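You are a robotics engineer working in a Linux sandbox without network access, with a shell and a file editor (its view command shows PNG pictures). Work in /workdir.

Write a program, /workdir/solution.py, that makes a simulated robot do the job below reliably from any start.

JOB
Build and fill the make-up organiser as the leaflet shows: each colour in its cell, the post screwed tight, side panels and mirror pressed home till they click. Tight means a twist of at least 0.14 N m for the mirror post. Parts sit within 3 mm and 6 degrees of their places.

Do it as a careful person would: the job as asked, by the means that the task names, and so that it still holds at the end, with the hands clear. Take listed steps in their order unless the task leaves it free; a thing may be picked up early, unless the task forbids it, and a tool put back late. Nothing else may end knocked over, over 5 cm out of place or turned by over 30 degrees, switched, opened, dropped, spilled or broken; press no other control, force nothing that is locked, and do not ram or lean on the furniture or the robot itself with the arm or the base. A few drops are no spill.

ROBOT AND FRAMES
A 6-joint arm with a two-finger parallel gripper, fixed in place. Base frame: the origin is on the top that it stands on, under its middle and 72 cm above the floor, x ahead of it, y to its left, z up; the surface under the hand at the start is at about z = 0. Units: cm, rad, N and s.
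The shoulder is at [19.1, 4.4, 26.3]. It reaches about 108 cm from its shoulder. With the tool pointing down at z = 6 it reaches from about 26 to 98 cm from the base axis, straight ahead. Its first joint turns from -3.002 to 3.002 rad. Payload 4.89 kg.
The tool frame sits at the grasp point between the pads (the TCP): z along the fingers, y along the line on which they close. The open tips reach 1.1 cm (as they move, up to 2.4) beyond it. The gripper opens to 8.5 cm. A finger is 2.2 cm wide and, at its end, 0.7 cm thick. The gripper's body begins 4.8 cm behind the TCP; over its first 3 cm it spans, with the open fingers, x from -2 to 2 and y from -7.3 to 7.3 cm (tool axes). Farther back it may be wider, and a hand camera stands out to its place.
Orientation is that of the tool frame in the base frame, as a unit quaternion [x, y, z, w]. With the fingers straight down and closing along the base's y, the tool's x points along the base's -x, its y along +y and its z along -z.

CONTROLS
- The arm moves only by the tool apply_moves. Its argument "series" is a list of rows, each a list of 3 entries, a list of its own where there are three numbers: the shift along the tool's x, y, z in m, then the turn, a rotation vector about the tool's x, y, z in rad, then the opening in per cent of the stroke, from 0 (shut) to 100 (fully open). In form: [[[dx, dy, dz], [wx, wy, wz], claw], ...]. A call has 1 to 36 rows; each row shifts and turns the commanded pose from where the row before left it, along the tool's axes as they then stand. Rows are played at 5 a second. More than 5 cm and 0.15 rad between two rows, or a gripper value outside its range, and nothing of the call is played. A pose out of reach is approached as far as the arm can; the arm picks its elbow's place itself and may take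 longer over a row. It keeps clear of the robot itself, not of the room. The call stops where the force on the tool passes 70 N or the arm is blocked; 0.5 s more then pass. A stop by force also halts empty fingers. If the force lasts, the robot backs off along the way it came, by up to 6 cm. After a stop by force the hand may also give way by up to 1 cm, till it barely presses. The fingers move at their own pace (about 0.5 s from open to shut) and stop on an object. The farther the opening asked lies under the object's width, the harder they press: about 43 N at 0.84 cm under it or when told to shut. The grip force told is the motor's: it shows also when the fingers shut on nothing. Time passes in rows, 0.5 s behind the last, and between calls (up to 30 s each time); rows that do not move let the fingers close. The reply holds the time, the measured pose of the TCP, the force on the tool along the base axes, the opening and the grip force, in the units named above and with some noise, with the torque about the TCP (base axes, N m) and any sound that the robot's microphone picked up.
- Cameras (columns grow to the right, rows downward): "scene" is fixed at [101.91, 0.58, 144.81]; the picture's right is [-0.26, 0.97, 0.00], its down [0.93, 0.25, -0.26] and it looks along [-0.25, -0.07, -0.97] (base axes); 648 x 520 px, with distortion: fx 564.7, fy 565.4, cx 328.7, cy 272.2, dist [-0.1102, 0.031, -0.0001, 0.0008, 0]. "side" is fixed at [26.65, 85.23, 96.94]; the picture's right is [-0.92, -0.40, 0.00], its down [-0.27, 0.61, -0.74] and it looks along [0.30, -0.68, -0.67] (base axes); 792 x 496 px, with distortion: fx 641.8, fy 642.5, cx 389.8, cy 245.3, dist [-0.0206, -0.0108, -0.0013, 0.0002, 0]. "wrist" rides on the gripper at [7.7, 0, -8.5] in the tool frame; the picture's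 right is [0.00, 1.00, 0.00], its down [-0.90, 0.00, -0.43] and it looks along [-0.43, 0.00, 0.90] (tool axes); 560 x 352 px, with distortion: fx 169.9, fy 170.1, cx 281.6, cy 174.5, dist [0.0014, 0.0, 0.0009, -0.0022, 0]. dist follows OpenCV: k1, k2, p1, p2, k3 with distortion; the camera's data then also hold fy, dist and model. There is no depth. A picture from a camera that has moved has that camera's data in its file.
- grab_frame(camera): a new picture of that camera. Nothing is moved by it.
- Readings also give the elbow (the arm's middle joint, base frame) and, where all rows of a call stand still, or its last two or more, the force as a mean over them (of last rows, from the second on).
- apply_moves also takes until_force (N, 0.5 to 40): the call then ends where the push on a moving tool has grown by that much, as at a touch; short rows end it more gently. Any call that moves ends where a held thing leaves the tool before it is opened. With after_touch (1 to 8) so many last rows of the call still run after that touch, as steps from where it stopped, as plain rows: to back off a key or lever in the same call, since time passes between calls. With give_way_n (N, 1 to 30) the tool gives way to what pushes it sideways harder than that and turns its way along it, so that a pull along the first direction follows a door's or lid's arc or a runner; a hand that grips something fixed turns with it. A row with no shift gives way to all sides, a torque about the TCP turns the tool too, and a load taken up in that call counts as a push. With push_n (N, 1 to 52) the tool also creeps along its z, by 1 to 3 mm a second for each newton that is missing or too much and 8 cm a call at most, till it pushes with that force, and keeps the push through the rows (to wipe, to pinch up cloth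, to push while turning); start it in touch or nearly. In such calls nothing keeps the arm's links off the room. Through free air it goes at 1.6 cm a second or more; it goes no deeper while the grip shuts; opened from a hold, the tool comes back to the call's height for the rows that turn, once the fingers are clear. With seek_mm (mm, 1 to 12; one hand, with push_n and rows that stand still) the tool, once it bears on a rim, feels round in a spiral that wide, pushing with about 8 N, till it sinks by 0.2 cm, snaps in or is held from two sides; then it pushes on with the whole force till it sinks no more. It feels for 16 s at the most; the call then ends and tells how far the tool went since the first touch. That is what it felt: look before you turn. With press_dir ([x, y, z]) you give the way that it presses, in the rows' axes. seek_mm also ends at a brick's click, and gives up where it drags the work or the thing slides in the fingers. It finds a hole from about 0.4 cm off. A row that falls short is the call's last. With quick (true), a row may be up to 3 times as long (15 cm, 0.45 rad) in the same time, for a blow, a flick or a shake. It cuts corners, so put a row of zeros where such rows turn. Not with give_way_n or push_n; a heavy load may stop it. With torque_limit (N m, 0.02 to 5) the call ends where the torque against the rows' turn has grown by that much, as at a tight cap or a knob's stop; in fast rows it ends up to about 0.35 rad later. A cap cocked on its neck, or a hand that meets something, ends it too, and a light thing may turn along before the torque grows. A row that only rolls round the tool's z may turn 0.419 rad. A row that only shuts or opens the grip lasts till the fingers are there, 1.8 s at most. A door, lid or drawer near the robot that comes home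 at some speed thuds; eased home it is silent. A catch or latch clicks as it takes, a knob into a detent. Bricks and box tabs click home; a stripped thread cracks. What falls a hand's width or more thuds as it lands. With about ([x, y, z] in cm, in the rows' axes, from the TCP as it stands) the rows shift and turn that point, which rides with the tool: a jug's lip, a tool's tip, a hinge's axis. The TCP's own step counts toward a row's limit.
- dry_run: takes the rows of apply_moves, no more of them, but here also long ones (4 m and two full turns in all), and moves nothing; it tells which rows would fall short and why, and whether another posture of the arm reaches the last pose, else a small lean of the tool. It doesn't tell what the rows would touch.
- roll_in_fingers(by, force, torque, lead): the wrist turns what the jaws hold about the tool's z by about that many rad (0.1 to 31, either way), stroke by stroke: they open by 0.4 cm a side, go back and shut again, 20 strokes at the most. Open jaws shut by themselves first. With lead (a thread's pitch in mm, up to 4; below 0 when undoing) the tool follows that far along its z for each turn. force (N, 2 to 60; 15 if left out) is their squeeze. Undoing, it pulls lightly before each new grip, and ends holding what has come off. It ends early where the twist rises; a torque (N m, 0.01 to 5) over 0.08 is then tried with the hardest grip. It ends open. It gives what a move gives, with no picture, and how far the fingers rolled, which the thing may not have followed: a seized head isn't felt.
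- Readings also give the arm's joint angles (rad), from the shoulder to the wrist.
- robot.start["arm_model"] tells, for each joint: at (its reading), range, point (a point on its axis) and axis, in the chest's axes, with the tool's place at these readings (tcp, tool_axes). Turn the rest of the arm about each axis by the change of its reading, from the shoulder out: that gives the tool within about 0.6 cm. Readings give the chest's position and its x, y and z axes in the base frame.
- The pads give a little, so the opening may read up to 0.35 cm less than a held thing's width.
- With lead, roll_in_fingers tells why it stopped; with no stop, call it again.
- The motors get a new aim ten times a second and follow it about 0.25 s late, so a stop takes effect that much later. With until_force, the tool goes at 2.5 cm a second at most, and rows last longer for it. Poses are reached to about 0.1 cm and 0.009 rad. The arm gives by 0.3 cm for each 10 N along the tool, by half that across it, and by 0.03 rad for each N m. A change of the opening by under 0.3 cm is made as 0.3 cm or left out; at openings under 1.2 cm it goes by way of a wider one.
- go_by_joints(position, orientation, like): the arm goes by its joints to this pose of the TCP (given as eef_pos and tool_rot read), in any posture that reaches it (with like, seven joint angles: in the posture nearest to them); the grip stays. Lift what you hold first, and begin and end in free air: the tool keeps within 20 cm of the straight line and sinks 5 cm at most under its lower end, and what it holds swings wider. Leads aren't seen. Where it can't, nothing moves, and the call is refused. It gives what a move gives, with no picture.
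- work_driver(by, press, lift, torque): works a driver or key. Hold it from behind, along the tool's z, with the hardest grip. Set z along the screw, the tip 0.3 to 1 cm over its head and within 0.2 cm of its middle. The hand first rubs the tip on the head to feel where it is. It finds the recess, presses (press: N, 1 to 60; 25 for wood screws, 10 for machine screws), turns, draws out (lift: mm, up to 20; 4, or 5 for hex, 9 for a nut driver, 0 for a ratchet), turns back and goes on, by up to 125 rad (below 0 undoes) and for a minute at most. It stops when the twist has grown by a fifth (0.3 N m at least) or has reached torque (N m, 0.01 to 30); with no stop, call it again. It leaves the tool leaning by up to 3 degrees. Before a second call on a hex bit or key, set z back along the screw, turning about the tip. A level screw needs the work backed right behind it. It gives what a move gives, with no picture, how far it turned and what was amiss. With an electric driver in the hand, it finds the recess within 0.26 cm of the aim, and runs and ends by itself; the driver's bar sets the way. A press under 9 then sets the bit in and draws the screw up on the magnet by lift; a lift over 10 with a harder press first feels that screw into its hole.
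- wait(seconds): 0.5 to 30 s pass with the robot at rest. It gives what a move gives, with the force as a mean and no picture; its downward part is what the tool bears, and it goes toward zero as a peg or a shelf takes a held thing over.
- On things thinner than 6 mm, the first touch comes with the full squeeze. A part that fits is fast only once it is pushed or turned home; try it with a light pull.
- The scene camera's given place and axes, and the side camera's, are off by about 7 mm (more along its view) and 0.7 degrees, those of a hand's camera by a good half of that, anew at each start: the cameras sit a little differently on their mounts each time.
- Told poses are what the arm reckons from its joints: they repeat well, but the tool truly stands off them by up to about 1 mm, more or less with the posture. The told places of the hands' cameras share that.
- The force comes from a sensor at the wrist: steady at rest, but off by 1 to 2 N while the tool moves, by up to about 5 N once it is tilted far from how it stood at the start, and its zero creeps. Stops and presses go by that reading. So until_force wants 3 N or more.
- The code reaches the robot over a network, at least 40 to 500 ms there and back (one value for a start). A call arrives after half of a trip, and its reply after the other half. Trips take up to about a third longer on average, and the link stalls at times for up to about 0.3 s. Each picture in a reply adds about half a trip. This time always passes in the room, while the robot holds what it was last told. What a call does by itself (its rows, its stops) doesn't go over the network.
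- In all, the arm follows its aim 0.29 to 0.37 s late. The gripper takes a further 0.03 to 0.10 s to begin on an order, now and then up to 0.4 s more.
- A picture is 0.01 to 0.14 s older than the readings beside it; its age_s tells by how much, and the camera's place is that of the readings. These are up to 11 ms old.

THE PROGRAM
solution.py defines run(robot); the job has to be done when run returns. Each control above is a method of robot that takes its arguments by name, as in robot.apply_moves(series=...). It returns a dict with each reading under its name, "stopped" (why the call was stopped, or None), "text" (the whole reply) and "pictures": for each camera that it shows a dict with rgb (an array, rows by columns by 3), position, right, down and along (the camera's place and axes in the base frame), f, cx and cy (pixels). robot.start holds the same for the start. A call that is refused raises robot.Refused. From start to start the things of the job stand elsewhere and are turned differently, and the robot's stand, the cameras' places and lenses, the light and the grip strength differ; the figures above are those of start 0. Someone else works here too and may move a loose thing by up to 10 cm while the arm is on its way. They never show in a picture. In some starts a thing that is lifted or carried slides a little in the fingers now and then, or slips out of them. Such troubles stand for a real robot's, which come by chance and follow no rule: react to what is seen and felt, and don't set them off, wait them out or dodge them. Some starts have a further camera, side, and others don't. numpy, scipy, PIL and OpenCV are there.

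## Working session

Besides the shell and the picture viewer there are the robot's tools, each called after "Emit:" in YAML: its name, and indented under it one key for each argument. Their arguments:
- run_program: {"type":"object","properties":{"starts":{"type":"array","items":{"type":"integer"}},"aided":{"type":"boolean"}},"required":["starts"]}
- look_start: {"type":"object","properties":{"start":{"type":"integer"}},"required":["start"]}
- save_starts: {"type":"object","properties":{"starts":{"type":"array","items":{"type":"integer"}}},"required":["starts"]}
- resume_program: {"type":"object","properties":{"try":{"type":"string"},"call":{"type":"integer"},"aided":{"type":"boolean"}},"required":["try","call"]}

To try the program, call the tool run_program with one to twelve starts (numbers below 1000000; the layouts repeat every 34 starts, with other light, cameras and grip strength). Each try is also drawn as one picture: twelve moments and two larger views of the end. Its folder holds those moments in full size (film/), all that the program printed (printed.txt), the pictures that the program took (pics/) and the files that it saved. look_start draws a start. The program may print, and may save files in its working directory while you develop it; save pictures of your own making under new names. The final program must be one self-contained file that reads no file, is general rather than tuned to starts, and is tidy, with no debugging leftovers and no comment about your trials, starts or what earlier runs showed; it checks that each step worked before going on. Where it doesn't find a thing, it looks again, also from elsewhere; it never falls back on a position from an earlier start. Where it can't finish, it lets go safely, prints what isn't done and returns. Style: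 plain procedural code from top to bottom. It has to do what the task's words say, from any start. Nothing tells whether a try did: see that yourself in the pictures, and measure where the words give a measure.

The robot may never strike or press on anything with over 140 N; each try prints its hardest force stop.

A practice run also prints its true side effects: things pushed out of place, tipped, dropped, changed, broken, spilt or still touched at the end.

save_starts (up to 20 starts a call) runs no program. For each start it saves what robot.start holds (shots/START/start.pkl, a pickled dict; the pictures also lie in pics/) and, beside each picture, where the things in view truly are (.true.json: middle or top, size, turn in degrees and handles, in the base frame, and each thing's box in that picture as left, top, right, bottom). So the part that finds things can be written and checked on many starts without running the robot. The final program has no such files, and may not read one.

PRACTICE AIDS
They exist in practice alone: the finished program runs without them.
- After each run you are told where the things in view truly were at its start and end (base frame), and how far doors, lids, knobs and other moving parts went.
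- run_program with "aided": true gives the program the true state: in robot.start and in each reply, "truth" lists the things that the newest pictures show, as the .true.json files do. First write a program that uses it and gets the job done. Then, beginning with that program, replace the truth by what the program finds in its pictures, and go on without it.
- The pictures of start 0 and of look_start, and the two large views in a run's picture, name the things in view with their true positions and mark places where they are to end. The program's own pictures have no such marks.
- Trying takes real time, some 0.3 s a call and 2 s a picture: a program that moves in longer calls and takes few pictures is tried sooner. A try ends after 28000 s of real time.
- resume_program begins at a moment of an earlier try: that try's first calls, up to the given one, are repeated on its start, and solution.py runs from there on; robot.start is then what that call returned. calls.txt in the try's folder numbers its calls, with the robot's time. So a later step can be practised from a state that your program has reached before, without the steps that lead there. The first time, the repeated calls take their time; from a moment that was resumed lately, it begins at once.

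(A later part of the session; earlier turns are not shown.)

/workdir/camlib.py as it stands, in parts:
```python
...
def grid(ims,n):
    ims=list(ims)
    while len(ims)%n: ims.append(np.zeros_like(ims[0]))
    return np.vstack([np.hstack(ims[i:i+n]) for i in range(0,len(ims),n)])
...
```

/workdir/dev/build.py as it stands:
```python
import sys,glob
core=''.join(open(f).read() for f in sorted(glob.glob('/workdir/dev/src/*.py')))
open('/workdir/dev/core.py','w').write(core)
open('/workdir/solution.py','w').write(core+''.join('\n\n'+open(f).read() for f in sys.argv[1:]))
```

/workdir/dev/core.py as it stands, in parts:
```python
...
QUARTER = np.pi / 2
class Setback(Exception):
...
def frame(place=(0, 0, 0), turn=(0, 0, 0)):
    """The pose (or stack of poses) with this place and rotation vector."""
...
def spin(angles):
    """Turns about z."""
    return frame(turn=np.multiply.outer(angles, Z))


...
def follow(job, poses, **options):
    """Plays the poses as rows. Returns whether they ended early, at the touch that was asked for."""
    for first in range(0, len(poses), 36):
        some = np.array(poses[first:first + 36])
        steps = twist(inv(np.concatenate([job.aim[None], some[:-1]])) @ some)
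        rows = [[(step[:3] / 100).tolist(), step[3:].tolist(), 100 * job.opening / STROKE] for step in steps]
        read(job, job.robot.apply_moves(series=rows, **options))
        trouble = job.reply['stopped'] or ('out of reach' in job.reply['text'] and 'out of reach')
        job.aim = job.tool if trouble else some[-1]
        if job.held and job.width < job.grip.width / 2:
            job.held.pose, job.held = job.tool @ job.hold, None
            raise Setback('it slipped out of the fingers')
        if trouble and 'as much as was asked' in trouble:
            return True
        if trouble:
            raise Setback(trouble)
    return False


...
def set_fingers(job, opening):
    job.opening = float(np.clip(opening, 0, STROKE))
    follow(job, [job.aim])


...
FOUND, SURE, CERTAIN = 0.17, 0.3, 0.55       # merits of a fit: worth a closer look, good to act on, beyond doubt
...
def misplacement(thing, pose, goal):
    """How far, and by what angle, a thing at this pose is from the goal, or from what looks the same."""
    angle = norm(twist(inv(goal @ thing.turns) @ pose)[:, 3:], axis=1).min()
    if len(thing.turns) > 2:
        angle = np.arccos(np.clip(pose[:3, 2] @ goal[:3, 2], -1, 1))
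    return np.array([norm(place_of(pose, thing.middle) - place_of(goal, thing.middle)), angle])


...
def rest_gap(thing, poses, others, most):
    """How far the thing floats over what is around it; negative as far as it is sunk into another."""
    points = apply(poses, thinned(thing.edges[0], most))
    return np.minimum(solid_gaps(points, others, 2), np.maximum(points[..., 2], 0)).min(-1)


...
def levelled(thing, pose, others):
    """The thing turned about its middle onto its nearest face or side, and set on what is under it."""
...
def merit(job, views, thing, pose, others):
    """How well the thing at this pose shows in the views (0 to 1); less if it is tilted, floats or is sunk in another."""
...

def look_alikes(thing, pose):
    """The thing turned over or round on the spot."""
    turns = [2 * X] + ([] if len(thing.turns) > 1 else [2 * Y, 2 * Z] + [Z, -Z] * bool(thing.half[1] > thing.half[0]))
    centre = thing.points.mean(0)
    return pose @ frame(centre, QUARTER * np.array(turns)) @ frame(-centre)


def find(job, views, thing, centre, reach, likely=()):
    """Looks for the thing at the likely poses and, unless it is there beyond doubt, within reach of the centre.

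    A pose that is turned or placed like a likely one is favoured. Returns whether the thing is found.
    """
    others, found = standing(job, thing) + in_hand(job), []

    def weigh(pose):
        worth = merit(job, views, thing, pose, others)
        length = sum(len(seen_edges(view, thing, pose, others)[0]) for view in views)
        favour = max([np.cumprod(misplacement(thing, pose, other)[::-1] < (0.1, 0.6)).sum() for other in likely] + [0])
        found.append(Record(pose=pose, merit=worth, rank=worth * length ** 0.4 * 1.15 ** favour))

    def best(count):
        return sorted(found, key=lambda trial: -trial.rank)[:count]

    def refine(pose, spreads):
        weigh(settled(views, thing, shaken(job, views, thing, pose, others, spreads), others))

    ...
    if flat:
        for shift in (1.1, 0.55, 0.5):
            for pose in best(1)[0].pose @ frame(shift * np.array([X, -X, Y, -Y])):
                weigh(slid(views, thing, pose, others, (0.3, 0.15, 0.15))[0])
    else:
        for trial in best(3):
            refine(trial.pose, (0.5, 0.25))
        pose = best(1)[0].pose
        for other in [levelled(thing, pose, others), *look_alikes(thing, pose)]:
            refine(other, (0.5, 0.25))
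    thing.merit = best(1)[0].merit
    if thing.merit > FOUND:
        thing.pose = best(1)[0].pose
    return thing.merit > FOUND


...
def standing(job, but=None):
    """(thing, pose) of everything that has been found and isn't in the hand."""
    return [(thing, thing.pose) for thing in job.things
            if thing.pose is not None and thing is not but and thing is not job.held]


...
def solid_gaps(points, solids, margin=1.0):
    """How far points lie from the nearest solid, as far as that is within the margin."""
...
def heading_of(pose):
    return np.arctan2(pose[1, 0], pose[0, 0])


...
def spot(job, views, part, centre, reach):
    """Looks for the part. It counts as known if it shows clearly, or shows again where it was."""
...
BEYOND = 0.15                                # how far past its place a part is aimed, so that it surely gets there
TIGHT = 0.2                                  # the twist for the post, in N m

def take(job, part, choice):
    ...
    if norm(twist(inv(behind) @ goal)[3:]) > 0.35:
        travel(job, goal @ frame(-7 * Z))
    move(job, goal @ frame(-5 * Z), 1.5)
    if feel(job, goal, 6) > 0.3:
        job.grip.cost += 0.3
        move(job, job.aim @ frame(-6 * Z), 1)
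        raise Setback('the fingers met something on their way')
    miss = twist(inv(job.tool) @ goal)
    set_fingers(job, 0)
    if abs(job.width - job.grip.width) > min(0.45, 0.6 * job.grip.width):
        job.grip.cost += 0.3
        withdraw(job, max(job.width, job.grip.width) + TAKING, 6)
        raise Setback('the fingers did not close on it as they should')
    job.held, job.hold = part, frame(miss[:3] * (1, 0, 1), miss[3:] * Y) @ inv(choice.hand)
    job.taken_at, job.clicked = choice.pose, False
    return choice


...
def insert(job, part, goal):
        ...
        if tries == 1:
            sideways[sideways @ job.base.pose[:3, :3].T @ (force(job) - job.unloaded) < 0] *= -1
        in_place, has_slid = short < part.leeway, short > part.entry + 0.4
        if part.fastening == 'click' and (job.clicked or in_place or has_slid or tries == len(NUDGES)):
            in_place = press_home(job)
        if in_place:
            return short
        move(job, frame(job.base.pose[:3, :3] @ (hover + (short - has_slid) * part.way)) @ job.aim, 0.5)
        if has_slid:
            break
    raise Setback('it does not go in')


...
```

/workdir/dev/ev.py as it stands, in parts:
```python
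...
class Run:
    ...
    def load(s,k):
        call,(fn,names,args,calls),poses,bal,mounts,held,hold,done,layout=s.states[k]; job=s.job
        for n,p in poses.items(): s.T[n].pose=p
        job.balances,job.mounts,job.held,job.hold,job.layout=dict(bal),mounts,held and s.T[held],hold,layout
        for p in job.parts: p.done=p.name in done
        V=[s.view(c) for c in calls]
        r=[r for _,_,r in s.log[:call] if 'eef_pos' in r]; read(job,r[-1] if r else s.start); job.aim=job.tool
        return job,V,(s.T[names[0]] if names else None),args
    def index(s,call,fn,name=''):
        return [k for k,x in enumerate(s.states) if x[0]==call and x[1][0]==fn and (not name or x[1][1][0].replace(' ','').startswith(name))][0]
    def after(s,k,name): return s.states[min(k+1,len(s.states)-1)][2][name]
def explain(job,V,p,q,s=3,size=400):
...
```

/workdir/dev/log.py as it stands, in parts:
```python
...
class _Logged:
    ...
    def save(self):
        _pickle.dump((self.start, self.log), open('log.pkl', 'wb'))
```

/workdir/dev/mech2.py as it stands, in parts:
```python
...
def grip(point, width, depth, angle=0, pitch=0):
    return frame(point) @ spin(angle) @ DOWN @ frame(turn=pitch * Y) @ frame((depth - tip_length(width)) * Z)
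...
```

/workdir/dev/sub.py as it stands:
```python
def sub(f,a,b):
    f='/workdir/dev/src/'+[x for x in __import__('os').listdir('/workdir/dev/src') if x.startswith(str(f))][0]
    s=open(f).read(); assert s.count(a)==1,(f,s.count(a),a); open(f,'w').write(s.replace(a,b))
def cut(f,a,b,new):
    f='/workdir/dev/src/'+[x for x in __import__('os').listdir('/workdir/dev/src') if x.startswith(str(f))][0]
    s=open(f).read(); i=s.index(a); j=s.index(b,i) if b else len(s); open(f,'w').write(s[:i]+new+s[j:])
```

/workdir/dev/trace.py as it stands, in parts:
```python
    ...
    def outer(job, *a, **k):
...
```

```bash
cd /workdir/runs; grep -h -B3 -A8 dragged 017_*/trace.txt | cut -c1-170 | head -70; echo; sed -n '/DROP mirror \[/,$p' 017_start19/trace.txt | grep -v ' base ' | cut -c1-170 | head -90
```

```text
 215   560  plan NONE
 218   569  feel 6 short 1.86 miss [ 0.18 -0.11  0.13] F [ 0.7 -1.3  4.2] 
 219   572  feel 15 short 0.27 miss [ 0.24 -0.23  0.27] F [-1.  -3.5  4.4] 
 220   573  dragged 1s
 220   573 == mirror on
 224   579  base True [ 0.04 -0.01 -0.01]
 224   579  find mirror 0.54 [2.75 0.01] [15.48  8.56  1.76] up -0.09 5s
 224   579  plan NONE
 227   594  feel 6 short 2.02 miss [ 0.16 -0.05  0.16] F [0.2 0.8 3.7] 
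 228   596  feel 15 short 0.18 miss [ 0.18 -0.15  0.1 ] F [ 0.7 -3.5 -0.2] 
 229   598  dragged 1s
 229   598 == mirror on
 233   604  base True [-0.01  0.01  0.01]
 233   604  find mirror 0.54 [0.32 0.02] [15.84  8.55  1.84] up -0.10 5s
 233   604  plan 0.42 STAGE 12 12 [0.   0.43 0.57] 0s
 238   616  base True [-0.03  0.03 -0.01]
 238   616  find mirror 0.38 [0.6  0.04] [16.34  8.68  1.39] up -0.07 4s
 238   616  plan 0.45 STAGE 14 14 [0.   0.43 0.57] 0s
 240   627  feel 6 short 0.10 miss [0.03 0.   0.09] F [ 0.1 -0.1  0. ] 
--
  55   153  plan NONE
  57   167  feel 6 short -0.09 miss [-0.06 -0.05 -0.09] F [ 0.2 -0.1 -0.1] 
  58   172  feel 15 short 0.14 miss [-0.07 -0.12 -0.1 ] F [-0.3 -0.3 -0.1] 
  60   175  dragged 1s
  60   175 == long divider on
  64   180  find long divider 0.23 [10.45  0.4 ] [-2.77 21.85 10.4 ] up -0.99 3s
  68   188  find long divider 0.27 [4.82 3.01] [-6.74 20.5   5.1 ] up 0.99 2s
  72   197  find long divider 0.36 [12.34  2.16] [-17.66  22.27  13.52] up -0.04 4s
  76   206  find long divider 0.24 [9.97 2.15] [-11.07  20.1    3.98] up 0.99 3s
  80   216  find long divider 0.34 [18.6   2.41] [-26.85   9.02   4.19] up -0.76 5s
  84   228  find long divider 0.17 [1.1  2.55] [-26.57   8.96   1.55] up 0.99 3s
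  88   237  find long divider 0.56 [1.65 0.11] [-25.11   8.83   1.82]  4s
--
  39   102  plan NONE
  42   114  feel 6 short 1.57 miss [0.08 0.06 0.14] F [-1.6  0.6  5.4] 
  43   117  feel 15 short 0.13 miss [0.12 0.08 0.14] F [ 2.9 -0.7 -1.5] 
  44   118  dragged 1s
  44   118 == long divider on
  48   124  base True [0.07 0.01 0.01]
  48   124  find long divider 0.67 [8.09 0.  ] [-2.91 13.16  0.19] up 0.00 1s
  48   124  plan 0.70 STAGE 15 15 [-0.99 -0.16  1.5 ] 0s
  52   129  base True [-0.05 -0.09 -0.02]
  52   129  find long divider 0.74 [0.1  0.01] [-2.93 13.16  0.19] up -0.00 0s
  52   129  plan 0.65 STAGE 15 15 [4.79 0.16 1.5 ] 0s
  54   136  feel 6 short -0.00 miss [ 0.09  0.04 -0.01] F [-0.3  0.6  0.1] 

 187   504 DROP mirror [9.07 3.59 4.66]
 189   506 !! travel it slipped out of the fingers
 194   513  find mirror 0.08  [9.04 3.72 4.69]  5s
 198   524  find mirror 0.14  [9.01 3.71 4.69]  8s
 202   538  find mirror 0.31 [35.95  0.57] [43.64 10.29  0.04] up 0.87 7s
 206   552  find mirror 0.38 [4.71 0.55] [41.69  3.89 -1.21]  3s
 206   552  plan 0.03 final 1 0 [0.  0.  8.2] 0s
 210   560  find mirror 0.43 [0.18 0.06] [41.22  3.97 -1.09]  4s
 210   560  plan 0.03 final 4 0 [0.  0.  8.2] 0s
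 212   570  feel 6 short 0.05 miss [0.02 0.04 0.05] F [-0.3 -0.4 -0.2] 
 213   571  took True 1.2 43.9
 220   588  feel 8 short -0.07 miss [ 0.03  0.02 -0.07] F [-0.4 -0.7  0.4] 
 231   600  pressed False [22.6, 26.7, 32.0, 37.0, -1.7, -0.8]
 236   609  feel 8 short -0.10 miss [ 0.07  0.01 -0.1 ] F [ 0.3 -0.3  0.6] 
 247   622  pressed False [21.7, 28.5, 33.0, 36.6, -1.7, -0.5]
 252   631  feel 8 short -0.08 miss [ 0.03 -0.02 -0.08] F [0.1 0.6 1.2] 
 263   643  pressed False [19.6, 26.1, 30.6, 36.2, -1.5, -0.4]
 269   653  feel 8 short -0.01 miss [ 0.02  0.   -0.01] F [-0.1 -0.1  0.8] 
 280   666  pressed False [18.8, 25.2, 29.3, 35.2, -1.4, -1.0]
 286   676  feel 8 short -0.03 miss [-0.03 -0.02 -0.03] F [ 0.3 -0.4  0.4] 
 297   688  pressed False [16.3, 22.5, 26.7, 32.4, -1.4, -0.7]
 302   698  feel 8 short 0.00 miss [-0.03  0.01  0.  ] F [-0.1  0.1  0.5] 
 313   710  pressed False [18.5, 22.2, 28.4, 32.2, -1.7, -1.0]
 318   719  feel 8 short -0.12 miss [-0.03  0.05 -0.12] F [-0.7  0.3  1.1] 
 329   731  pressed False [18.0, 22.7, 29.4, 33.6, -1.7, -1.3]
 331   735 !! insert it does not go in
 334   745  feel 4 short 0.02 miss [0.01 0.08 0.02] F [-0.4 -0.6  0. ] 
 342   756  find mirror 0.17 [11.58  0.45] [ 5.8  20.78  6.2 ] up 0.99 5s
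 346   768  find mirror 0.07  [ 5.8  20.78  6.2 ] up 0.99 4s
 350   777  find mirror 0.14  [ 5.8  20.75  6.2 ] up 0.99 7s
 354   790  find mirror 0.13  [ 5.8  20.75  6.2 ] up 0.99 8s
 358   804  find mirror 0.12  [ 5.8  20.75  6.2 ] up 0.99 7s
 362   818  find mirror 0.14  [ 5.99 20.65  6.19] up 0.99 8s
 366   832  find mirror 0.22 [21.    0.48] [-10.15  11.51  -2.08] up 0.98 8s
 370   847  find mirror 0.21 [0.35 0.08] [-9.72 11.05 -1.7 ] up 0.97 5s
 370   847  plan 0.53 STAGE 15 0 [2.7 0.  8.6] 0s
 374   856  find mirror 0.25 [1.79 2.98] [-11.22  13.    10.84] up -1.00 4s
 374   856 !! take it does not show where it was
 380   868  find mirror 0.32 [1.35 1.72] [-17.41  13.02   3.36] up 0.17 5s
 380   868  plan 0.08 STAGE 5 75 [-3.22  0.    6.39] 0s
 384   878  find mirror 0.34 [0.3  0.09] [-17.43  12.74   2.63] up 0.26 4s
 384   878  plan 0.06 STAGE 1 75 [-3.22  0.    6.39] 0s
 386   889  feel 6 short 0.03 miss [0.1  0.02 0.03] F [-0.7 -0.3 -0.4] 
 387   890  took True 1.2 43.7
 391   902  feel 4 short 0.58 miss [ 0.09 -0.05  0.  ] F [ 0.2 -0.3  2. ] 
 394   906 == mirror on
 394   906  plan 0.02 final 0 0 [0.  0.  8.2] 0s
 398   912  find mirror 0.39 [6.35 2.02] [-6.94 -9.24  2.02] up 0.15 5s
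 398   912  took False 8.51 0.2
 398   912 == mirror on
 398   912  plan 2.11 STAGE 36 60 [0.   0.13 0.32] 1s
 402   922  MISSING left short divider
 402   922  find left short divider 0.18 [8.3  0.95] [-15.53  -0.48   5.13] up 0.58 5s
 402   922  find mirror 0.40 [0.08 0.01] [-6.99 -9.34  2.02] up 0.15 5s
 402   922  plan 2.10 STAGE 36 60 [0.   0.13 0.32] 1s
 404   940  feel 6 short 0.10 miss [ 0.05 -0.03  0.08] F [-0.3  0.4  0.2] 
 405   941  took True 1.79 43.5
 410   954  feel 4 short 0.98 miss [ 0.01 -0.02  0.11] F [-1.2 -0.1  3.1] 
 413   959 == mirror on
 413   959  plan 0.02 final 0 0 [0.  0.  8.2] 0s
 417   966  find mirror 0.54 [0.87 0.18] [-7.68  4.96 10.95]  5s
 417   966  plan 0.03 final 5 0 [0.  0.  8.2] 0s
 419   977  feel 6 short 0.11 miss [ 0.1  -0.05  0.11] F [0.1 0.6 0.2] 
 420   978  took True 1.2 44.0
 428   993  feel 8 short 1.30 miss [0.06 0.03 0.15] F [0.  0.2 3.9] 
 433  1002  feel 8 short 0.19 miss [0.   0.04 0.19] F [-0.8 -0.3  6.3] 
 437  1006  pressed True [-1.5, 4.8, 9.1, 15.2, 18.1, 2.9]
 440  1010 == mirror done
```

```bash
cd /workdir/dev; cat dbg.py; cat e6.py; ls
```

```text
import sys,pickle,time; sys.path[:0]=['/workdir','/workdir/dev']
from core import *
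import camlib
from camlib import save,grid,start,truth
np.set_printoptions(suppress=True,linewidth=200,precision=3)
def draw(v,items,s=2,gain=1.2,crop=None,block=True,others=[]):
    im=np.clip(v.soft*gain,0,255).astype(np.uint8)
    if block:
        m=(v.blocked[:im.shape[0],:im.shape[1]]<500).astype(np.uint8); e=m-cv2.erode(m,np.ones((3,3),np.uint8)); im[e>0]=(255,0,255)
    im=cv2.resize(im,None,fx=s,fy=s,interpolation=cv2.INTER_CUBIC)
    for t,p in items:
        for q in (seen_edges(v,t,p,others)[1]+.5)*s-.5: cv2.circle(im,(int(round(q[0])),int(round(q[1]))),1 if s>2 else 0,(0,255,255),-1)
    if crop:
        t,p=items[0]; c=(project(v,place_of(p,t.middle))*s).astype(int)
        im=cv2.copyMakeBorder(im,crop,crop,crop,crop,0); c=np.clip(c,0,[im.shape[1]-2*crop,im.shape[0]-2*crop]); im=im[c[1]+crop//2:c[1]+crop//2+crop,c[0]+crop//2:c[0]+crop//2+crop]
    return im
import glob
def load(run,s=None):
    d=glob.glob('/workdir/runs/%03d_start%s'%(run,'*' if s is None else s))[0]
    st,log=pickle.load(open(d+'/log.pkl','rb'))
    job=Record(arm=arm_model(st),mounts=dict(wrist=np.eye(4),scene=np.eye(4)),things=[],held=None,clicked=False,unseen=[]); read(job,st); V={}
    for i,(n,kw,r) in enumerate(log,1):
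        if 'eef_pos' in r: read(job,r)
        elif n=='grab_frame': V[i]=new_view(job,kw['camera'],r['pictures'][kw['camera']])
    return job,V,log
def zoomv(v,x0,y0,w,h,s,gain=1.2): return cv2.resize(np.clip(v.soft[y0:y0+h,x0:x0+w]*gain,0,255).astype(np.uint8),None,fx=s,fy=s,interpolation=cv2.INTER_CUBIC)
def label(im,t): im=im.copy(); cv2.putText(im,str(t),(4,16),0,.55,(255,255,255),1); return im
from e5 import *
def one(c):
    job,V,p,true,centre,reach=setup(c); o=standing(job,p); t=time.time(); find(job,V,p,centre,reach); t=time.time()-t
    e=(9,9) if p.pose is None else misplacement(p,p.pose,true)
    return '%s %.2f/%.2f e %.1f/%.2f %.0fs%s'%(c,p.merit,merit(job,V,p,settled(V,p,true,o),o),*e,t,' BAD' if e[0]>.45 or e[1]>.15 else '')
if __name__=='__main__':
    with mp.Pool(2) as P: print('\n'.join(P.map(one,sys.argv[1:] or CASES,1)))
build.py
c1.py
cal_scene.pkl
col1.py
col2.py
col3.py
core.py
d1.py
d2.py
d3.py
d4.py
d5.py
d6.py
d7.py
d8.py
d9.py
data.py
dbg.py
drops.py
e1.py
e2.py
e3.py
e4.py
e5.py
e6.py
ed1.py
ed2.py
ed3.py
ed4.py
ed5.py
ed6.py
ev.py
explore1.py
explore2.py
explore3.py
fake.py
falls.pkl
geo1.py
geo2.py
geo3.py
geo4.py
geo5.py
geo6.py
geohead.py
kin.py
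lab.py
labels
lf.py
log.pkl
log.py
look1.py
m1.py
mc.pkl
mc0.py
mc1.py
mc2.py
mcb.pkl
mech1.py
mech2.py
n1.py
only.py
p1.py
p2.py
p3.py
p4.py
p5.py
p6.py
p7.py
probe.txt
probe2.py
q1.py
q2.py
q3.py
q4.py
q5.py
q6.py
q7.py
q8.py
q9.py
replay.py
shapefit.py
showlog.py
src
src_v1
src_v16
sub.py
surv1.py
t.py
t1.py
t10.py
t2.py
t3.py
t4.py
t5.py
t6.py
t7.py
t8.py
t9.py
trace.py
vis.py
```

```bash
cd /workdir/dev; cat e5.py | head -40; cat sub.py; python ev.py r17:19 206:mirror 210:mirror 380:mirror 384:mirror
```

```text
from data import *
import multiprocessing as mp
CASES='34:survey:drawer 34:survey:brush 34:take:ring 34:locate:mirror 35:survey:mirror 35:take:brush 35:take:ring 41:survey:drawer 41:take:brush 41:take:ring 41:locate:mirror 56:odd:blue 56:locate:top 60:survey:drawer 60:odd:teal 60:locate:mirror 61:survey:top 61:survey:drawer 66:survey:mirror 67:survey:top 67:odd:orange 67:locate:top 67:take:drawer'.split()
def setup(c):
    n,kind,nm=c.split(':'); D=labelled(int(n)); job=D.job
    kind,name,fs=[x for x in viewsets(D) if x[0]==kind and x[1].startswith(nm) and (nm!='mirror' or x[1]=='mirror')][0]
    V=[D.view(f) for f in fs]; p=D.T[name]; true=D.true[name]
    if kind=='survey':
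        order=[x for x in sorted(job.parts,key=lambda part: not len(part.seats))]
        for x in order[order.index(p):]: x.pose=None
        centre,reach=place_of(job.layout,30*p.board.side*X),26
    else: centre,reach=place_of(true,p.middle)+(1.3,-.8,0),8
    p.pose=None
    return job,V,p,true,centre,reach
def one(c):
    job,V,p,true,centre,reach=setup(c); o=standing(job,p)
    bare=[unclaimed(v,o,centre,1.4*reach) for v in V]; C=candidates(job,bare,p,centre,reach,40)
    e=np.array([misplacement(p,q,true) for q in C]); k=np.argsort(e[:,0]+2*e[:,1])[:3]
    return c+' '+' | '.join('#%d %.1f/%.2f -> %s'%(i,*e[i],misplacement(p,settled(V,p,C[i],o),true).round(2)) for i in k)+' near ranks %s'%np.where(e[:,0]<2.5)[0][:3]
if __name__=='__main__':
    with mp.Pool(2) as P: print('\n'.join(P.map(one,CASES)))
def sub(f,a,b):
    f='/workdir/dev/src/'+[x for x in __import__('os').listdir('/workdir/dev/src') if x.startswith(str(f))][0]
    s=open(f).read(); assert s.count(a)==1,(f,s.count(a),a); open(f,'w').write(s.replace(a,b))
def cut(f,a,b,new):
    f='/workdir/dev/src/'+[x for x in __import__('os').listdir('/workdir/dev/src') if x.startswith(str(f))][0]
    s=open(f).read(); i=s.index(a); j=s.index(b,i) if b else len(s); open(f,'w').write(s[:i]+new+s[j:])
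```

View /tmp/a.png

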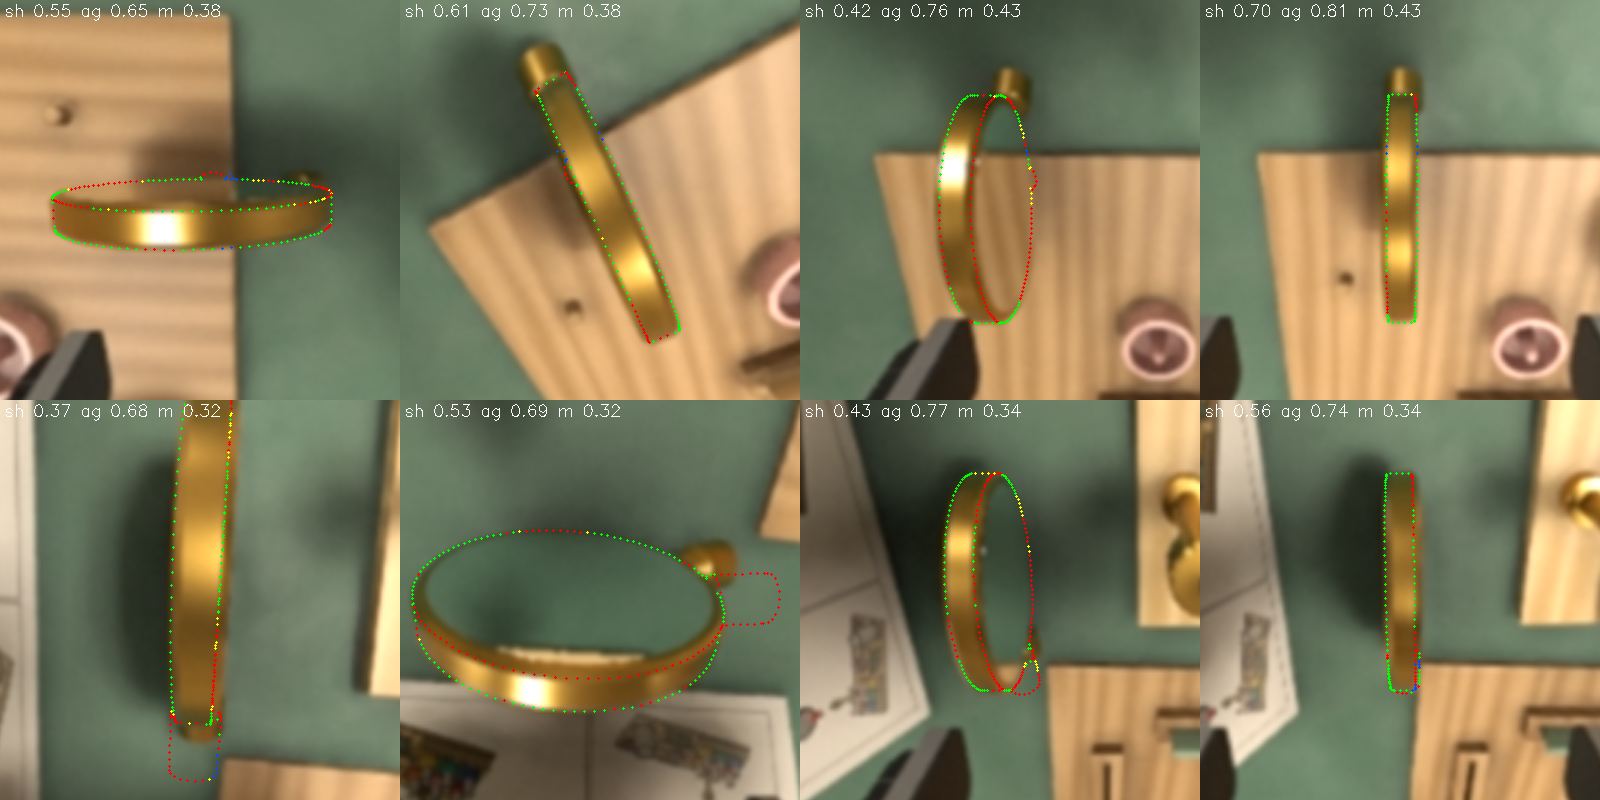

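```bash
cd /workdir/dev; rm -rf src_v17; cp -r src src_v17; cat > ed7.py <<'E'
from sub import *
sub(80,"""    set_fingers(job, 0)
    if abs(job.width""","""    set_fingers(job, (job.grip.width - SQUEEZE) * (job.grip.width > 2.7))
    if abs(job.width""")
sub(80,"""TIGHT = 0.2 ""","""SQUEEZE = 1.2                                # shut no farther on a wide part, or fingers that miss it reach the ground
TIGHT = 0.2 """)
sub(30,"job.width < job.grip.width / 2:","job.width < max(job.grip.width / 2, job.grip.width - 0.8):")
sub(80,"""        if has_slid:
            break
""","""        if has_slid or short < 0:
            break
""")
sub(45,"""    return np.minimum(solid_gaps(points, others, 2), np.maximum(points[..., 2], 0)).min(-1)
""","""    heights = points[..., 2] - np.clip(points[..., 2], -0.3, 0)
    return np.minimum(solid_gaps(points, others, 2), heights).min(-1)
""")
sub(45,"negative as far as it is sunk into another.","negative as far as it is sunk into that.")
cut(45,"def look_alikes","def find(",'''def look_alikes(thing, pose):
    """The thing turned over or round on the spot."""
    turns = [2 * X] + ([] if len(thing.turns) > 1 else [2 * Y, 2 * Z] + [Z, -Z] * bool(thing.half[1] > thing.half[0]))
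    centre = thing.points.mean(0)
    return pose @ frame(centre, QUARTER * np.array(turns)) @ frame(-centre)


def rolls(thing, pose):
    """A thing with a glass in all the poses that leave its disc where it is."""
    for shape in thing.shapes:
        if shape.paint == 'glass':
            hub = shape.pose[2, 3] * Z
            turns = frame(hub, np.outer(np.arange(24) * np.pi / 12, Y)) @ spin([0, np.pi])[:, None] @ frame(-hub)
            yield from pose @ turns.reshape(-1, 4, 4)


''')
sub(45,"""        for other in [levelled(thing, pose, others), *look_alikes(thing, pose)]:
            refine(other, (0.5, 0.25))
""","""        for other in [levelled(thing, pose, others), *look_alikes(thing, pose)]:
            refine(other, (0.5, 0.25))
        if best(1)[0].merit < CERTAIN:
            for other in sorted(rolls(thing, best(1)[0].pose), key=lambda pose: -trial_of(pose).rank)[:4]:
                refine(other, (0.25,))
""")
sub(45,"""    def weigh(pose):
        worth""","""    def trial_of(pose):
        worth""")
sub(45,"""        found.append(Record(pose=pose, merit=worth, rank=worth * length ** 0.4 * 1.15 ** favour))
""","""        return Record(pose=pose, merit=worth, rank=worth * length ** 0.4 * 1.15 ** favour)

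    def weigh(pose):
        found.append(trial_of(pose))
""")
E
python ed7.py; python build.py
cat > m2.py <<'E'
from ev import *
import multiprocessing as mp
def one(a):
    run,n,call=a
    R=Run(run,n); k=R.index(call,'find','mirror')
    ks=[k for k,x in enumerate(R.states) if x[0]==call and x[1][0]=='find' and x[1][1][0]=='mirror']; k=ks[0]
    job,V,p,args=R.load(k); old=R.after(k,'mirror'); t=time.time()
    find(job,V,p,*args); t=time.time()-t
    if p.pose is None: return [],str(a)
    return explain(job,V,p,p.pose,2,300)[-2:],'%s %.2f old %.2f diff %s z %.2f up %.2f %.0fs'%(a,p.merit,merit(job,V,p,old,standing(job,p)),misplacement(p,p.pose,old),p.pose[2,3],p.pose[2,2],t)
if __name__=='__main__':
    A=[tuple(map(int,a.split(':'))) for a in sys.argv[1:]]
    with mp.Pool(2) as P: out=P.map(one,A,1)
    print('\n'.join(o[1] for o in out)); save('/tmp/a.png',grid([i for o in out for i in o[0]],6))
E
cd ../runs; for d in 017_start{5,4,10,6,2,15,18}; do echo $d; sed -n '/DROP mirror \[/,$p' $d/trace.txt | grep 'find mirror [0-9]' | awk '$5>0.17' | cut -c1-100 | head -12; done
```

```text
017_start5
 169   460  find mirror 0.41 [9.68 1.6 ] [-8.97  5.29  8.46] up -0.04 6s
 173   474  find mirror 0.40 [1.52 1.61] [-2.71  5.32  1.4 ]  5s
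 177   484  find mirror 0.34 [0.24 0.  ] [-2.48  5.29  1.4 ]  6s
 314   700  find mirror 0.23 [22.72  0.09] [-13.13  13.45  -2.39]  8s
 318   716  find mirror 0.38 [1.89 3.08] [-6.66 12.86  3.2 ] up 0.21 4s
 322   726  find mirror 0.41 [1.83 3.14] [-18.51  12.99   0.86] up 0.56 5s
 326   736  find mirror 0.39 [0.12 0.03] [-18.52  12.98   0.78] up 0.56 5s
 340   768  find mirror 0.47 [0.14 0.  ] [ 9.09 12.74  0.01]  4s
017_start4
 318   785  find mirror 0.48 [4.52 1.13] [-0.15  6.75  2.62] up -0.20 7s
 322   800  find mirror 0.46 [0.04 0.09] [-0.14  6.68  2.49] up -0.18 5s
 326   810  find mirror 0.37 [0.18 0.1 ] [-0.14  6.77  2.06] up -0.13 6s
 342   847  find mirror 0.42 [0.96 0.12] [ -5.   -16.82   1.08] up -0.10 4s
 357   882  find mirror 0.41 [2.21 0.46] [-7.91  5.24 11.59] up 0.91 6s
 361   891  find mirror 0.42 [0.11 0.  ] [-8.    5.31 11.59] up 0.91 6s
 431  1003  find mirror 0.47 [0.85 3.14] [ 9.32 11.34  0.  ]  5s
 435  1013  find mirror 0.46 [0.14 3.13] [ 9.27 11.19  0.  ]  5s
 439  1021  find mirror 0.51 [0.05 0.01] [ 9.3  11.16  0.  ]  4s
017_start10
 223   602  find mirror 0.48 [7.05 0.09] [34.53  9.36  0.92]  7s
 227   615  find mirror 0.56 [0.12 3.13] [34.    9.15  0.83]  5s
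 231   624  find mirror 0.43 [0.15 3.13] [33.91  9.03  0.83]  5s
 235   636  find mirror 0.52 [0.07 0.02] [33.98  9.03  0.83]  4s
017_start6
 220   634  find mirror 0.47 [8.73 0.02] [2.6  5.16 2.3 ]  6s
 224   647  find mirror 0.48 [0.02 0.05] [2.58 5.07 2.3 ]  6s
017_start2
 151   435  find mirror 0.35 [6.24 0.01] [25.76  6.35  0.92]  7s
 155   448  find mirror 0.44 [0.16 3.13] [25.73  6.2   0.92]  4s
 159   458  find mirror 0.54 [0.17 0.01] [25.75  6.36  0.92]  4s
017_start15
 199   513  find mirror 0.27 [15.01  1.9 ] [13.26 10.18  1.4 ] up -0.08 7s
 203   526  find mirror 0.55 [0.34 0.06] [13.18  9.91  1.52] up -0.07 4s
 207   539  find mirror 0.36 [0.25 0.06] [13.22  9.91  1.99] up -0.11 4s
 211   547  find mirror 0.35 [0.07 0.03] [13.2  10.06  1.99] up -0.11 4s
 215   560  find mirror 0.60 [0.18 0.04] [13.17 10.    1.7 ] up -0.09 1s
 224   579  find mirror 0.54 [2.75 0.01] [15.48  8.56  1.76] up -0.09 5s
 233   604  find mirror 0.54 [0.32 0.02] [15.84  8.55  1.84] up -0.10 5s
 238   616  find mirror 0.38 [0.6  0.04] [16.34  8.68  1.39] up -0.07 4s
 253   650  find mirror 0.56 [0.48 0.24] [13.9  -9.39  1.29] up -0.08 5s
 274   697  find mirror 0.58 [0.88 0.1 ] [-7.97  4.61 11.  ]  6s
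017_start18
 308   732  find mirror 0.21 [16.36  2.48] [-0.72 14.37 -0.39] up 0.59 6s
 312   744  find mirror 0.45 [6.93 1.17] [0.6 5.3 2.3]  5s
 316   759  find mirror 0.41 [0.23 0.08] [1.09 5.58 2.15]  6s
```

```bash
cd /workdir/dev; OMP_NUM_THREADS=1 python m2.py 17:19:206 17:19:380 17:5:173 17:5:322 17:10:223 17:10:227 17:10:231 17:10:235 17:2:151 17:2:155 17:2:159 17:4:431 17:4:435 17:4:439 17:4:357
```

```text
(17, 19, 206) 0.22 old 0.17 diff [0.867 0.084] z -0.47 up 1.00 5s
(17, 19, 380) 0.41 old 0.32 diff [0.318 0.426] z 0.90 up 0.56 8s
(17, 5, 173) 0.40 old 0.40 diff [0.005 0.   ] z 1.40 up 1.00 8s
(17, 5, 322) 0.43 old 0.41 diff [0.014 0.002] z 0.88 up 0.56 6s
(17, 10, 223) 0.50 old 0.48 diff [0.095 0.088] z 0.86 up 1.00 8s
(17, 10, 227) 0.43 old 0.56 diff [0.147 0.147] z 0.96 up 0.99 5s
(17, 10, 231) 0.46 old 0.43 diff [0.071 0.025] z 0.86 up 1.00 5s
(17, 10, 235) 0.52 old 0.52 diff [0.003 0.   ] z 0.86 up 1.00 6s
(17, 2, 151) 0.36 old 0.35 diff [0.005 0.002] z 0.87 up 1.00 8s
(17, 2, 155) 0.44 old 0.44 diff [0.001 0.   ] z 0.87 up 1.00 6s
(17, 2, 159) 0.54 old 0.54 diff [0.001 0.   ] z 0.87 up 1.00 6s
(17, 4, 431) 0.47 old 0.47 diff [0.002 0.   ] z -0.00 up 1.00 7s
(17, 4, 435) 0.46 old 0.46 diff [0.001 0.   ] z 0.00 up 1.00 6s
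(17, 4, 439) 0.52 old 0.51 diff [0.002 0.   ] z 0.00 up 1.00 6s
(17, 4, 357) 0.17 old 0.41 diff [10.647  0.46 ] z 1.39 up 1.00 8s
```

View /tmp/a.png

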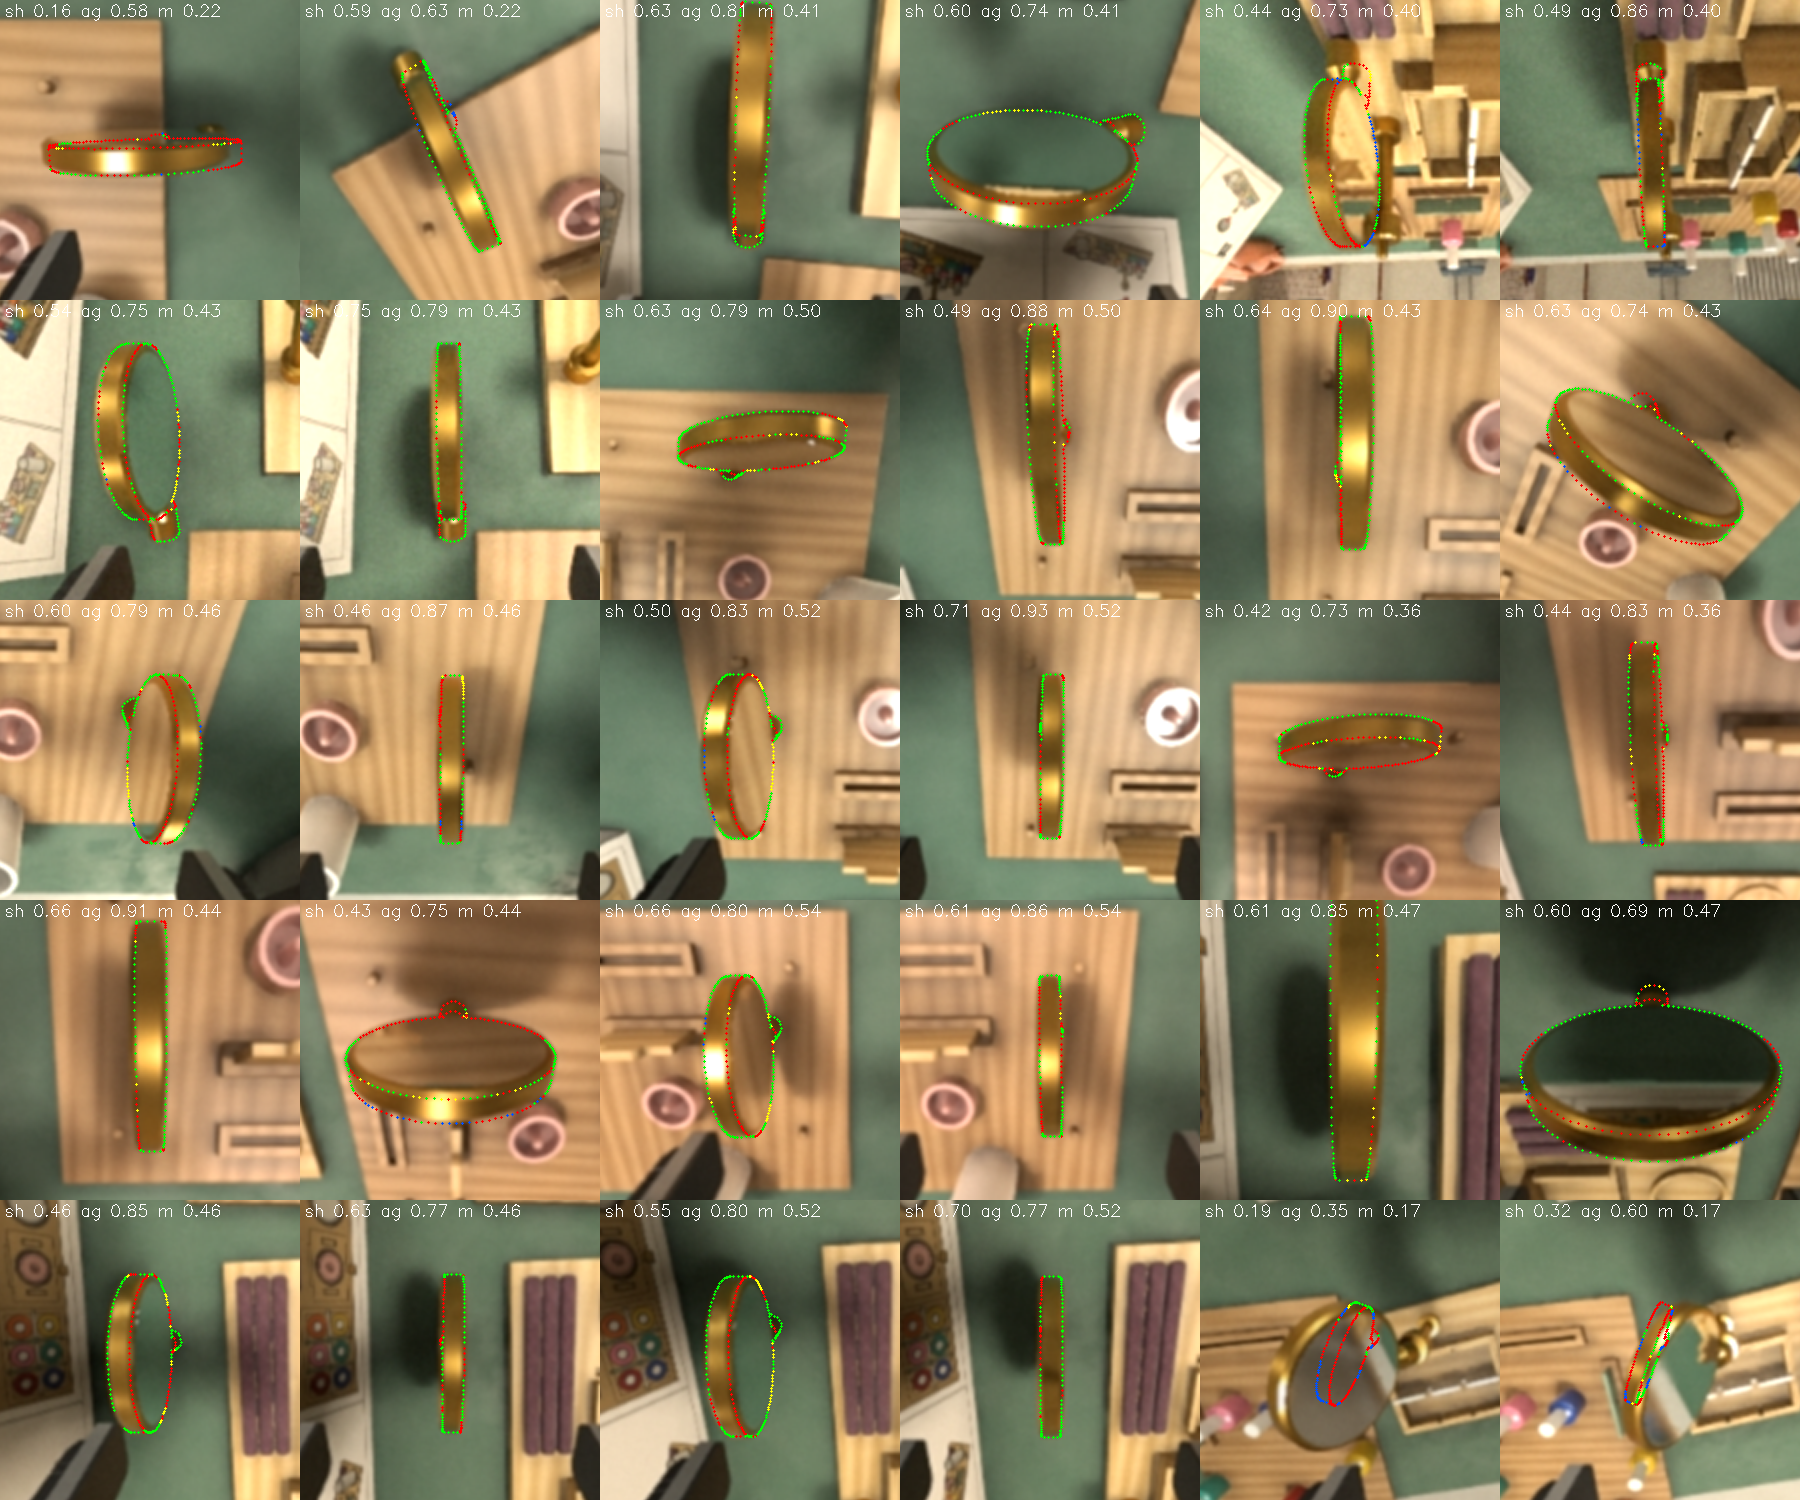

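```bash
cd /workdir/runs; for d in 017_start4 017_start10 017_start2; do echo $d; sed -n '/DROP mirror \[/,$p' $d/trace.txt | grep -v ' base ' | cut -c1-130 | tail -42; done; cd ../dev; cat > m3.py <<'E'
from ev import *
for n in (2,4,5,6,10,15,18,19):
    R=Run(17,n); out=[]
    for k,x in enumerate(R.states):
        if x[1][0]=='plan' and x[1][1][0]=='mirror':
            q=inv(x[2]['base'])@x[2]['mirror']; out.append('%d:%d/%.1f'%(x[0],np.degrees(heading_of(q)),q[2,2]))
    print(n,*out)
E
python m3.py
```

```text
017_start4
 329   824  took True 1.77 29.7
 335   838  feel 4 short 0.69 miss [-0.02  0.01  0.11] F [-0.8 -0.4  2.6] 
 338   842 == mirror on
 338   842  plan 1.35 STAGE 39 60 [0.   0.13 0.32] 1s
 342   847  find mirror 0.42 [0.96 0.12] [ -5.   -16.82   1.08] up -0.10 4s
 342   847  plan 1.19 STAGE 36 60 [0.   0.13 0.32] 1s
 344   857  feel 6 short 0.08 miss [-0.04 -0.05  0.07] F [0.4 0.2 0.3] 
 345   858  took True 1.8 28.3
 350   871  feel 4 short 0.87 miss [ 0.01 -0.12  0.  ] F [ 0.1 -0.8  1.7] 
 353   875 == mirror on
 353   875  plan 0.03 final 1 0 [0.  0.  8.2] 0s
 357   882  find mirror 0.41 [2.21 0.46] [-7.91  5.24 11.59] up 0.91 6s
 357   882  took False 8.47 0.1
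 357   882 == mirror on
 357   882  plan 0.84 final 24 0 [0.  0.  8.2] 0s
 361   891  find mirror 0.42 [0.11 0.  ] [-8.    5.31 11.59] up 0.91 6s
 361   891  plan 0.84 final 24 0 [0.  0.  8.2] 0s
 363   902  feel 6 short 0.06 miss [ 0.07 -0.04  0.03] F [-0.1 -0.1  0.1] 
 364   903  took True 1.22 29.0
 372   917  feel 8 short 1.49 miss [ 0.05 -0.05  0.3 ] F [-1.   0.6  7.9] 
 378   925  feel 8 short 1.49 miss [-0.02 -0.06  0.15] F [-0.9  0.4  4.6] 
 384   934  feel 8 short 1.50 miss [ 0.03 -0.05  0.15] F [-0.2  0.5  4.4] 
 390   942  feel 8 short 1.49 miss [ 0.05 -0.03  0.15] F [-0.3  0.1  4.9] 
 396   951  feel 8 short 1.49 miss [ 0.07 -0.01  0.15] F [-1.   0.   4.5] 
 402   959  feel 8 short 1.47 miss [ 0.01 -0.02  0.15] F [ 0.  -0.2  4.4] 
 408   968  feel 8 short 1.49 miss [ 0.05 -0.09  0.15] F [-0.4  0.   4. ] 
 419   980  pressed False [31.2, 31.5, 31.7, 30.2, -1.5, -0.3]
 420   982 !! insert it does not go in
 423   992  feel 4 short -0.03 miss [ 0.01 -0.07 -0.03] F [0.5 0.1 0.7] 
 431  1003  find mirror 0.47 [0.85 3.14] [ 9.32 11.34  0.  ]  5s
 431  1003  plan 0.09 final 15 15 [-0.26  0.    8.23] 0s
 435  1013  find mirror 0.46 [0.14 3.13] [ 9.27 11.19  0.  ]  5s
 435  1013  took False 8.53 0.1
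 435  1013 == mirror on
 435  1013  plan 0.00 final 0 0 [0.  0.  8.2] 0s
 439  1021  find mirror 0.51 [0.05 0.01] [ 9.3  11.16  0.  ]  4s
 439  1021  plan 0.00 final 0 0 [0.  0.  8.2] 0s
 441  1031  feel 6 short -0.01 miss [ 0.03 -0.03 -0.01] F [0.2 0.1 0. ] 
 442  1032  took True 1.19 29.0
 448  1045  feel 8 short 0.28 miss [ 0.03 -0.04  0.28] F [-0.1  0.2  6.2] 
 453  1050  pressed True [5.6, 11.3, 16.5, 22.5, 24.9, 3.0]
 456  1055 == mirror done
017_start10
 212   581 DROP mirror [27.47  8.13  3.11]
 214   584 !! travel it slipped out of the fingers
 219   591  find mirror 0.12  [27.47  8.12  3.1 ]  4s
 223   602  find mirror 0.48 [7.05 0.09] [34.53  9.36  0.92]  7s
 227   615  find mirror 0.56 [0.12 3.13] [34.    9.15  0.83]  5s
 227   615  plan 0.28 final 15 15 [-0.26  0.    8.23] 0s
 231   624  find mirror 0.43 [0.15 3.13] [33.91  9.03  0.83]  5s
 231   624  took False 8.53 0.0
 231   624 == mirror on
 231   624  plan 0.04 final 0 0 [0.  0.  8.2] 0s
 235   636  find mirror 0.52 [0.07 0.02] [33.98  9.03  0.83]  4s
 235   636  plan 0.00 final 0 0 [0.  0.  8.2] 0s
 237   647  feel 6 short 0.03 miss [ 0.07 -0.02  0.03] F [0.1 0.1 0.2] 
 238   648  took True 1.21 34.7
 245   664  feel 8 short 0.19 miss [0.08 0.   0.19] F [-0.8  0.8  4.8] 
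 250   670  pressed True [4.1, 8.9, 15.2, 18.9, 23.6, 3.4]
 253   674 == mirror done
017_start2
 140   412 DROP mirror [20.14  5.21  3.34]
 142   414 !! travel it slipped out of the fingers
 147   421  MISSING ring dish
 147   421  find ring dish 0.07  [31.62 -1.67  0.92]  3s
 147   421  find mirror 0.09  [20.09  5.22  3.33]  5s
 151   435  find mirror 0.35 [6.24 0.01] [25.76  6.35  0.92]  7s
 155   448  find mirror 0.44 [0.16 3.13] [25.73  6.2   0.92]  4s
 155   448  plan 0.10 final 0 0 [0.  0.  8.2] 0s
 159   458  find mirror 0.54 [0.17 0.01] [25.75  6.36  0.92]  4s
 159   458  plan 0.09 final 0 0 [0.  0.  8.2] 0s
 161   468  feel 6 short -0.00 miss [-0.1   0.01 -0.  ] F [ 0.1  0.3 -0.1] 
 162   470  took True 1.21 32.7
 170   486  feel 8 short 0.89 miss [0.01 0.01 0.14] F [-0.1 -0.1  4.1] 
 176   492  pressed True [9.3, 13.4, 18.2, 23.9, 26.5, 0.6]
 179   496 == mirror done
2 131:0/1.0 135:0/1.0 155:-179/1.0 159:-178/1.0
4 295:-2/1.0 299:-3/1.0 322:52/-0.2 326:51/-0.1 338:51/-0.1 342:53/-0.1 353:75/1.0 357:66/0.9 361:66/0.9 431:177/1.0 435:-3/1.0 439:-2/1.0
5 154:1/1.0 158:0/1.0 169:-139/-0.0 173:0/1.0 177:0/1.0 318:177/0.2 322:0/0.6 326:-1/0.6 336:0/1.0 340:0/1.0
6 205:0/1.0 209:0/1.0 220:0/1.0 224:1/1.0
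10 202:-3/1.0 206:-4/1.0 227:176/1.0 231:-3/1.0 235:-4/1.0
15 179:1/1.0 183:0/1.0 203:-53/-0.1 207:-52/-0.1 207:-52/-0.1 211:-53/-0.1 211:-53/-0.1 215:-53/-0.1 215:-53/-0.1 224:-53/-0.1 233:-53/-0.1 238:-52/-0.1 249:127/-0.1 253:124/-0.1 270:74/1.0 274:69/1.0
18 292:1/1.0 296:0/1.0 312:-179/1.0 316:-179/1.0
19 178:0/1.0 182:0/1.0 206:0/1.0 210:0/1.0 370:2/1.0 380:-2/0.2 384:-1/0.3 394:-44/1.0 398:71/0.1 402:71/0.2 413:74/1.0 417:65/1.0
```

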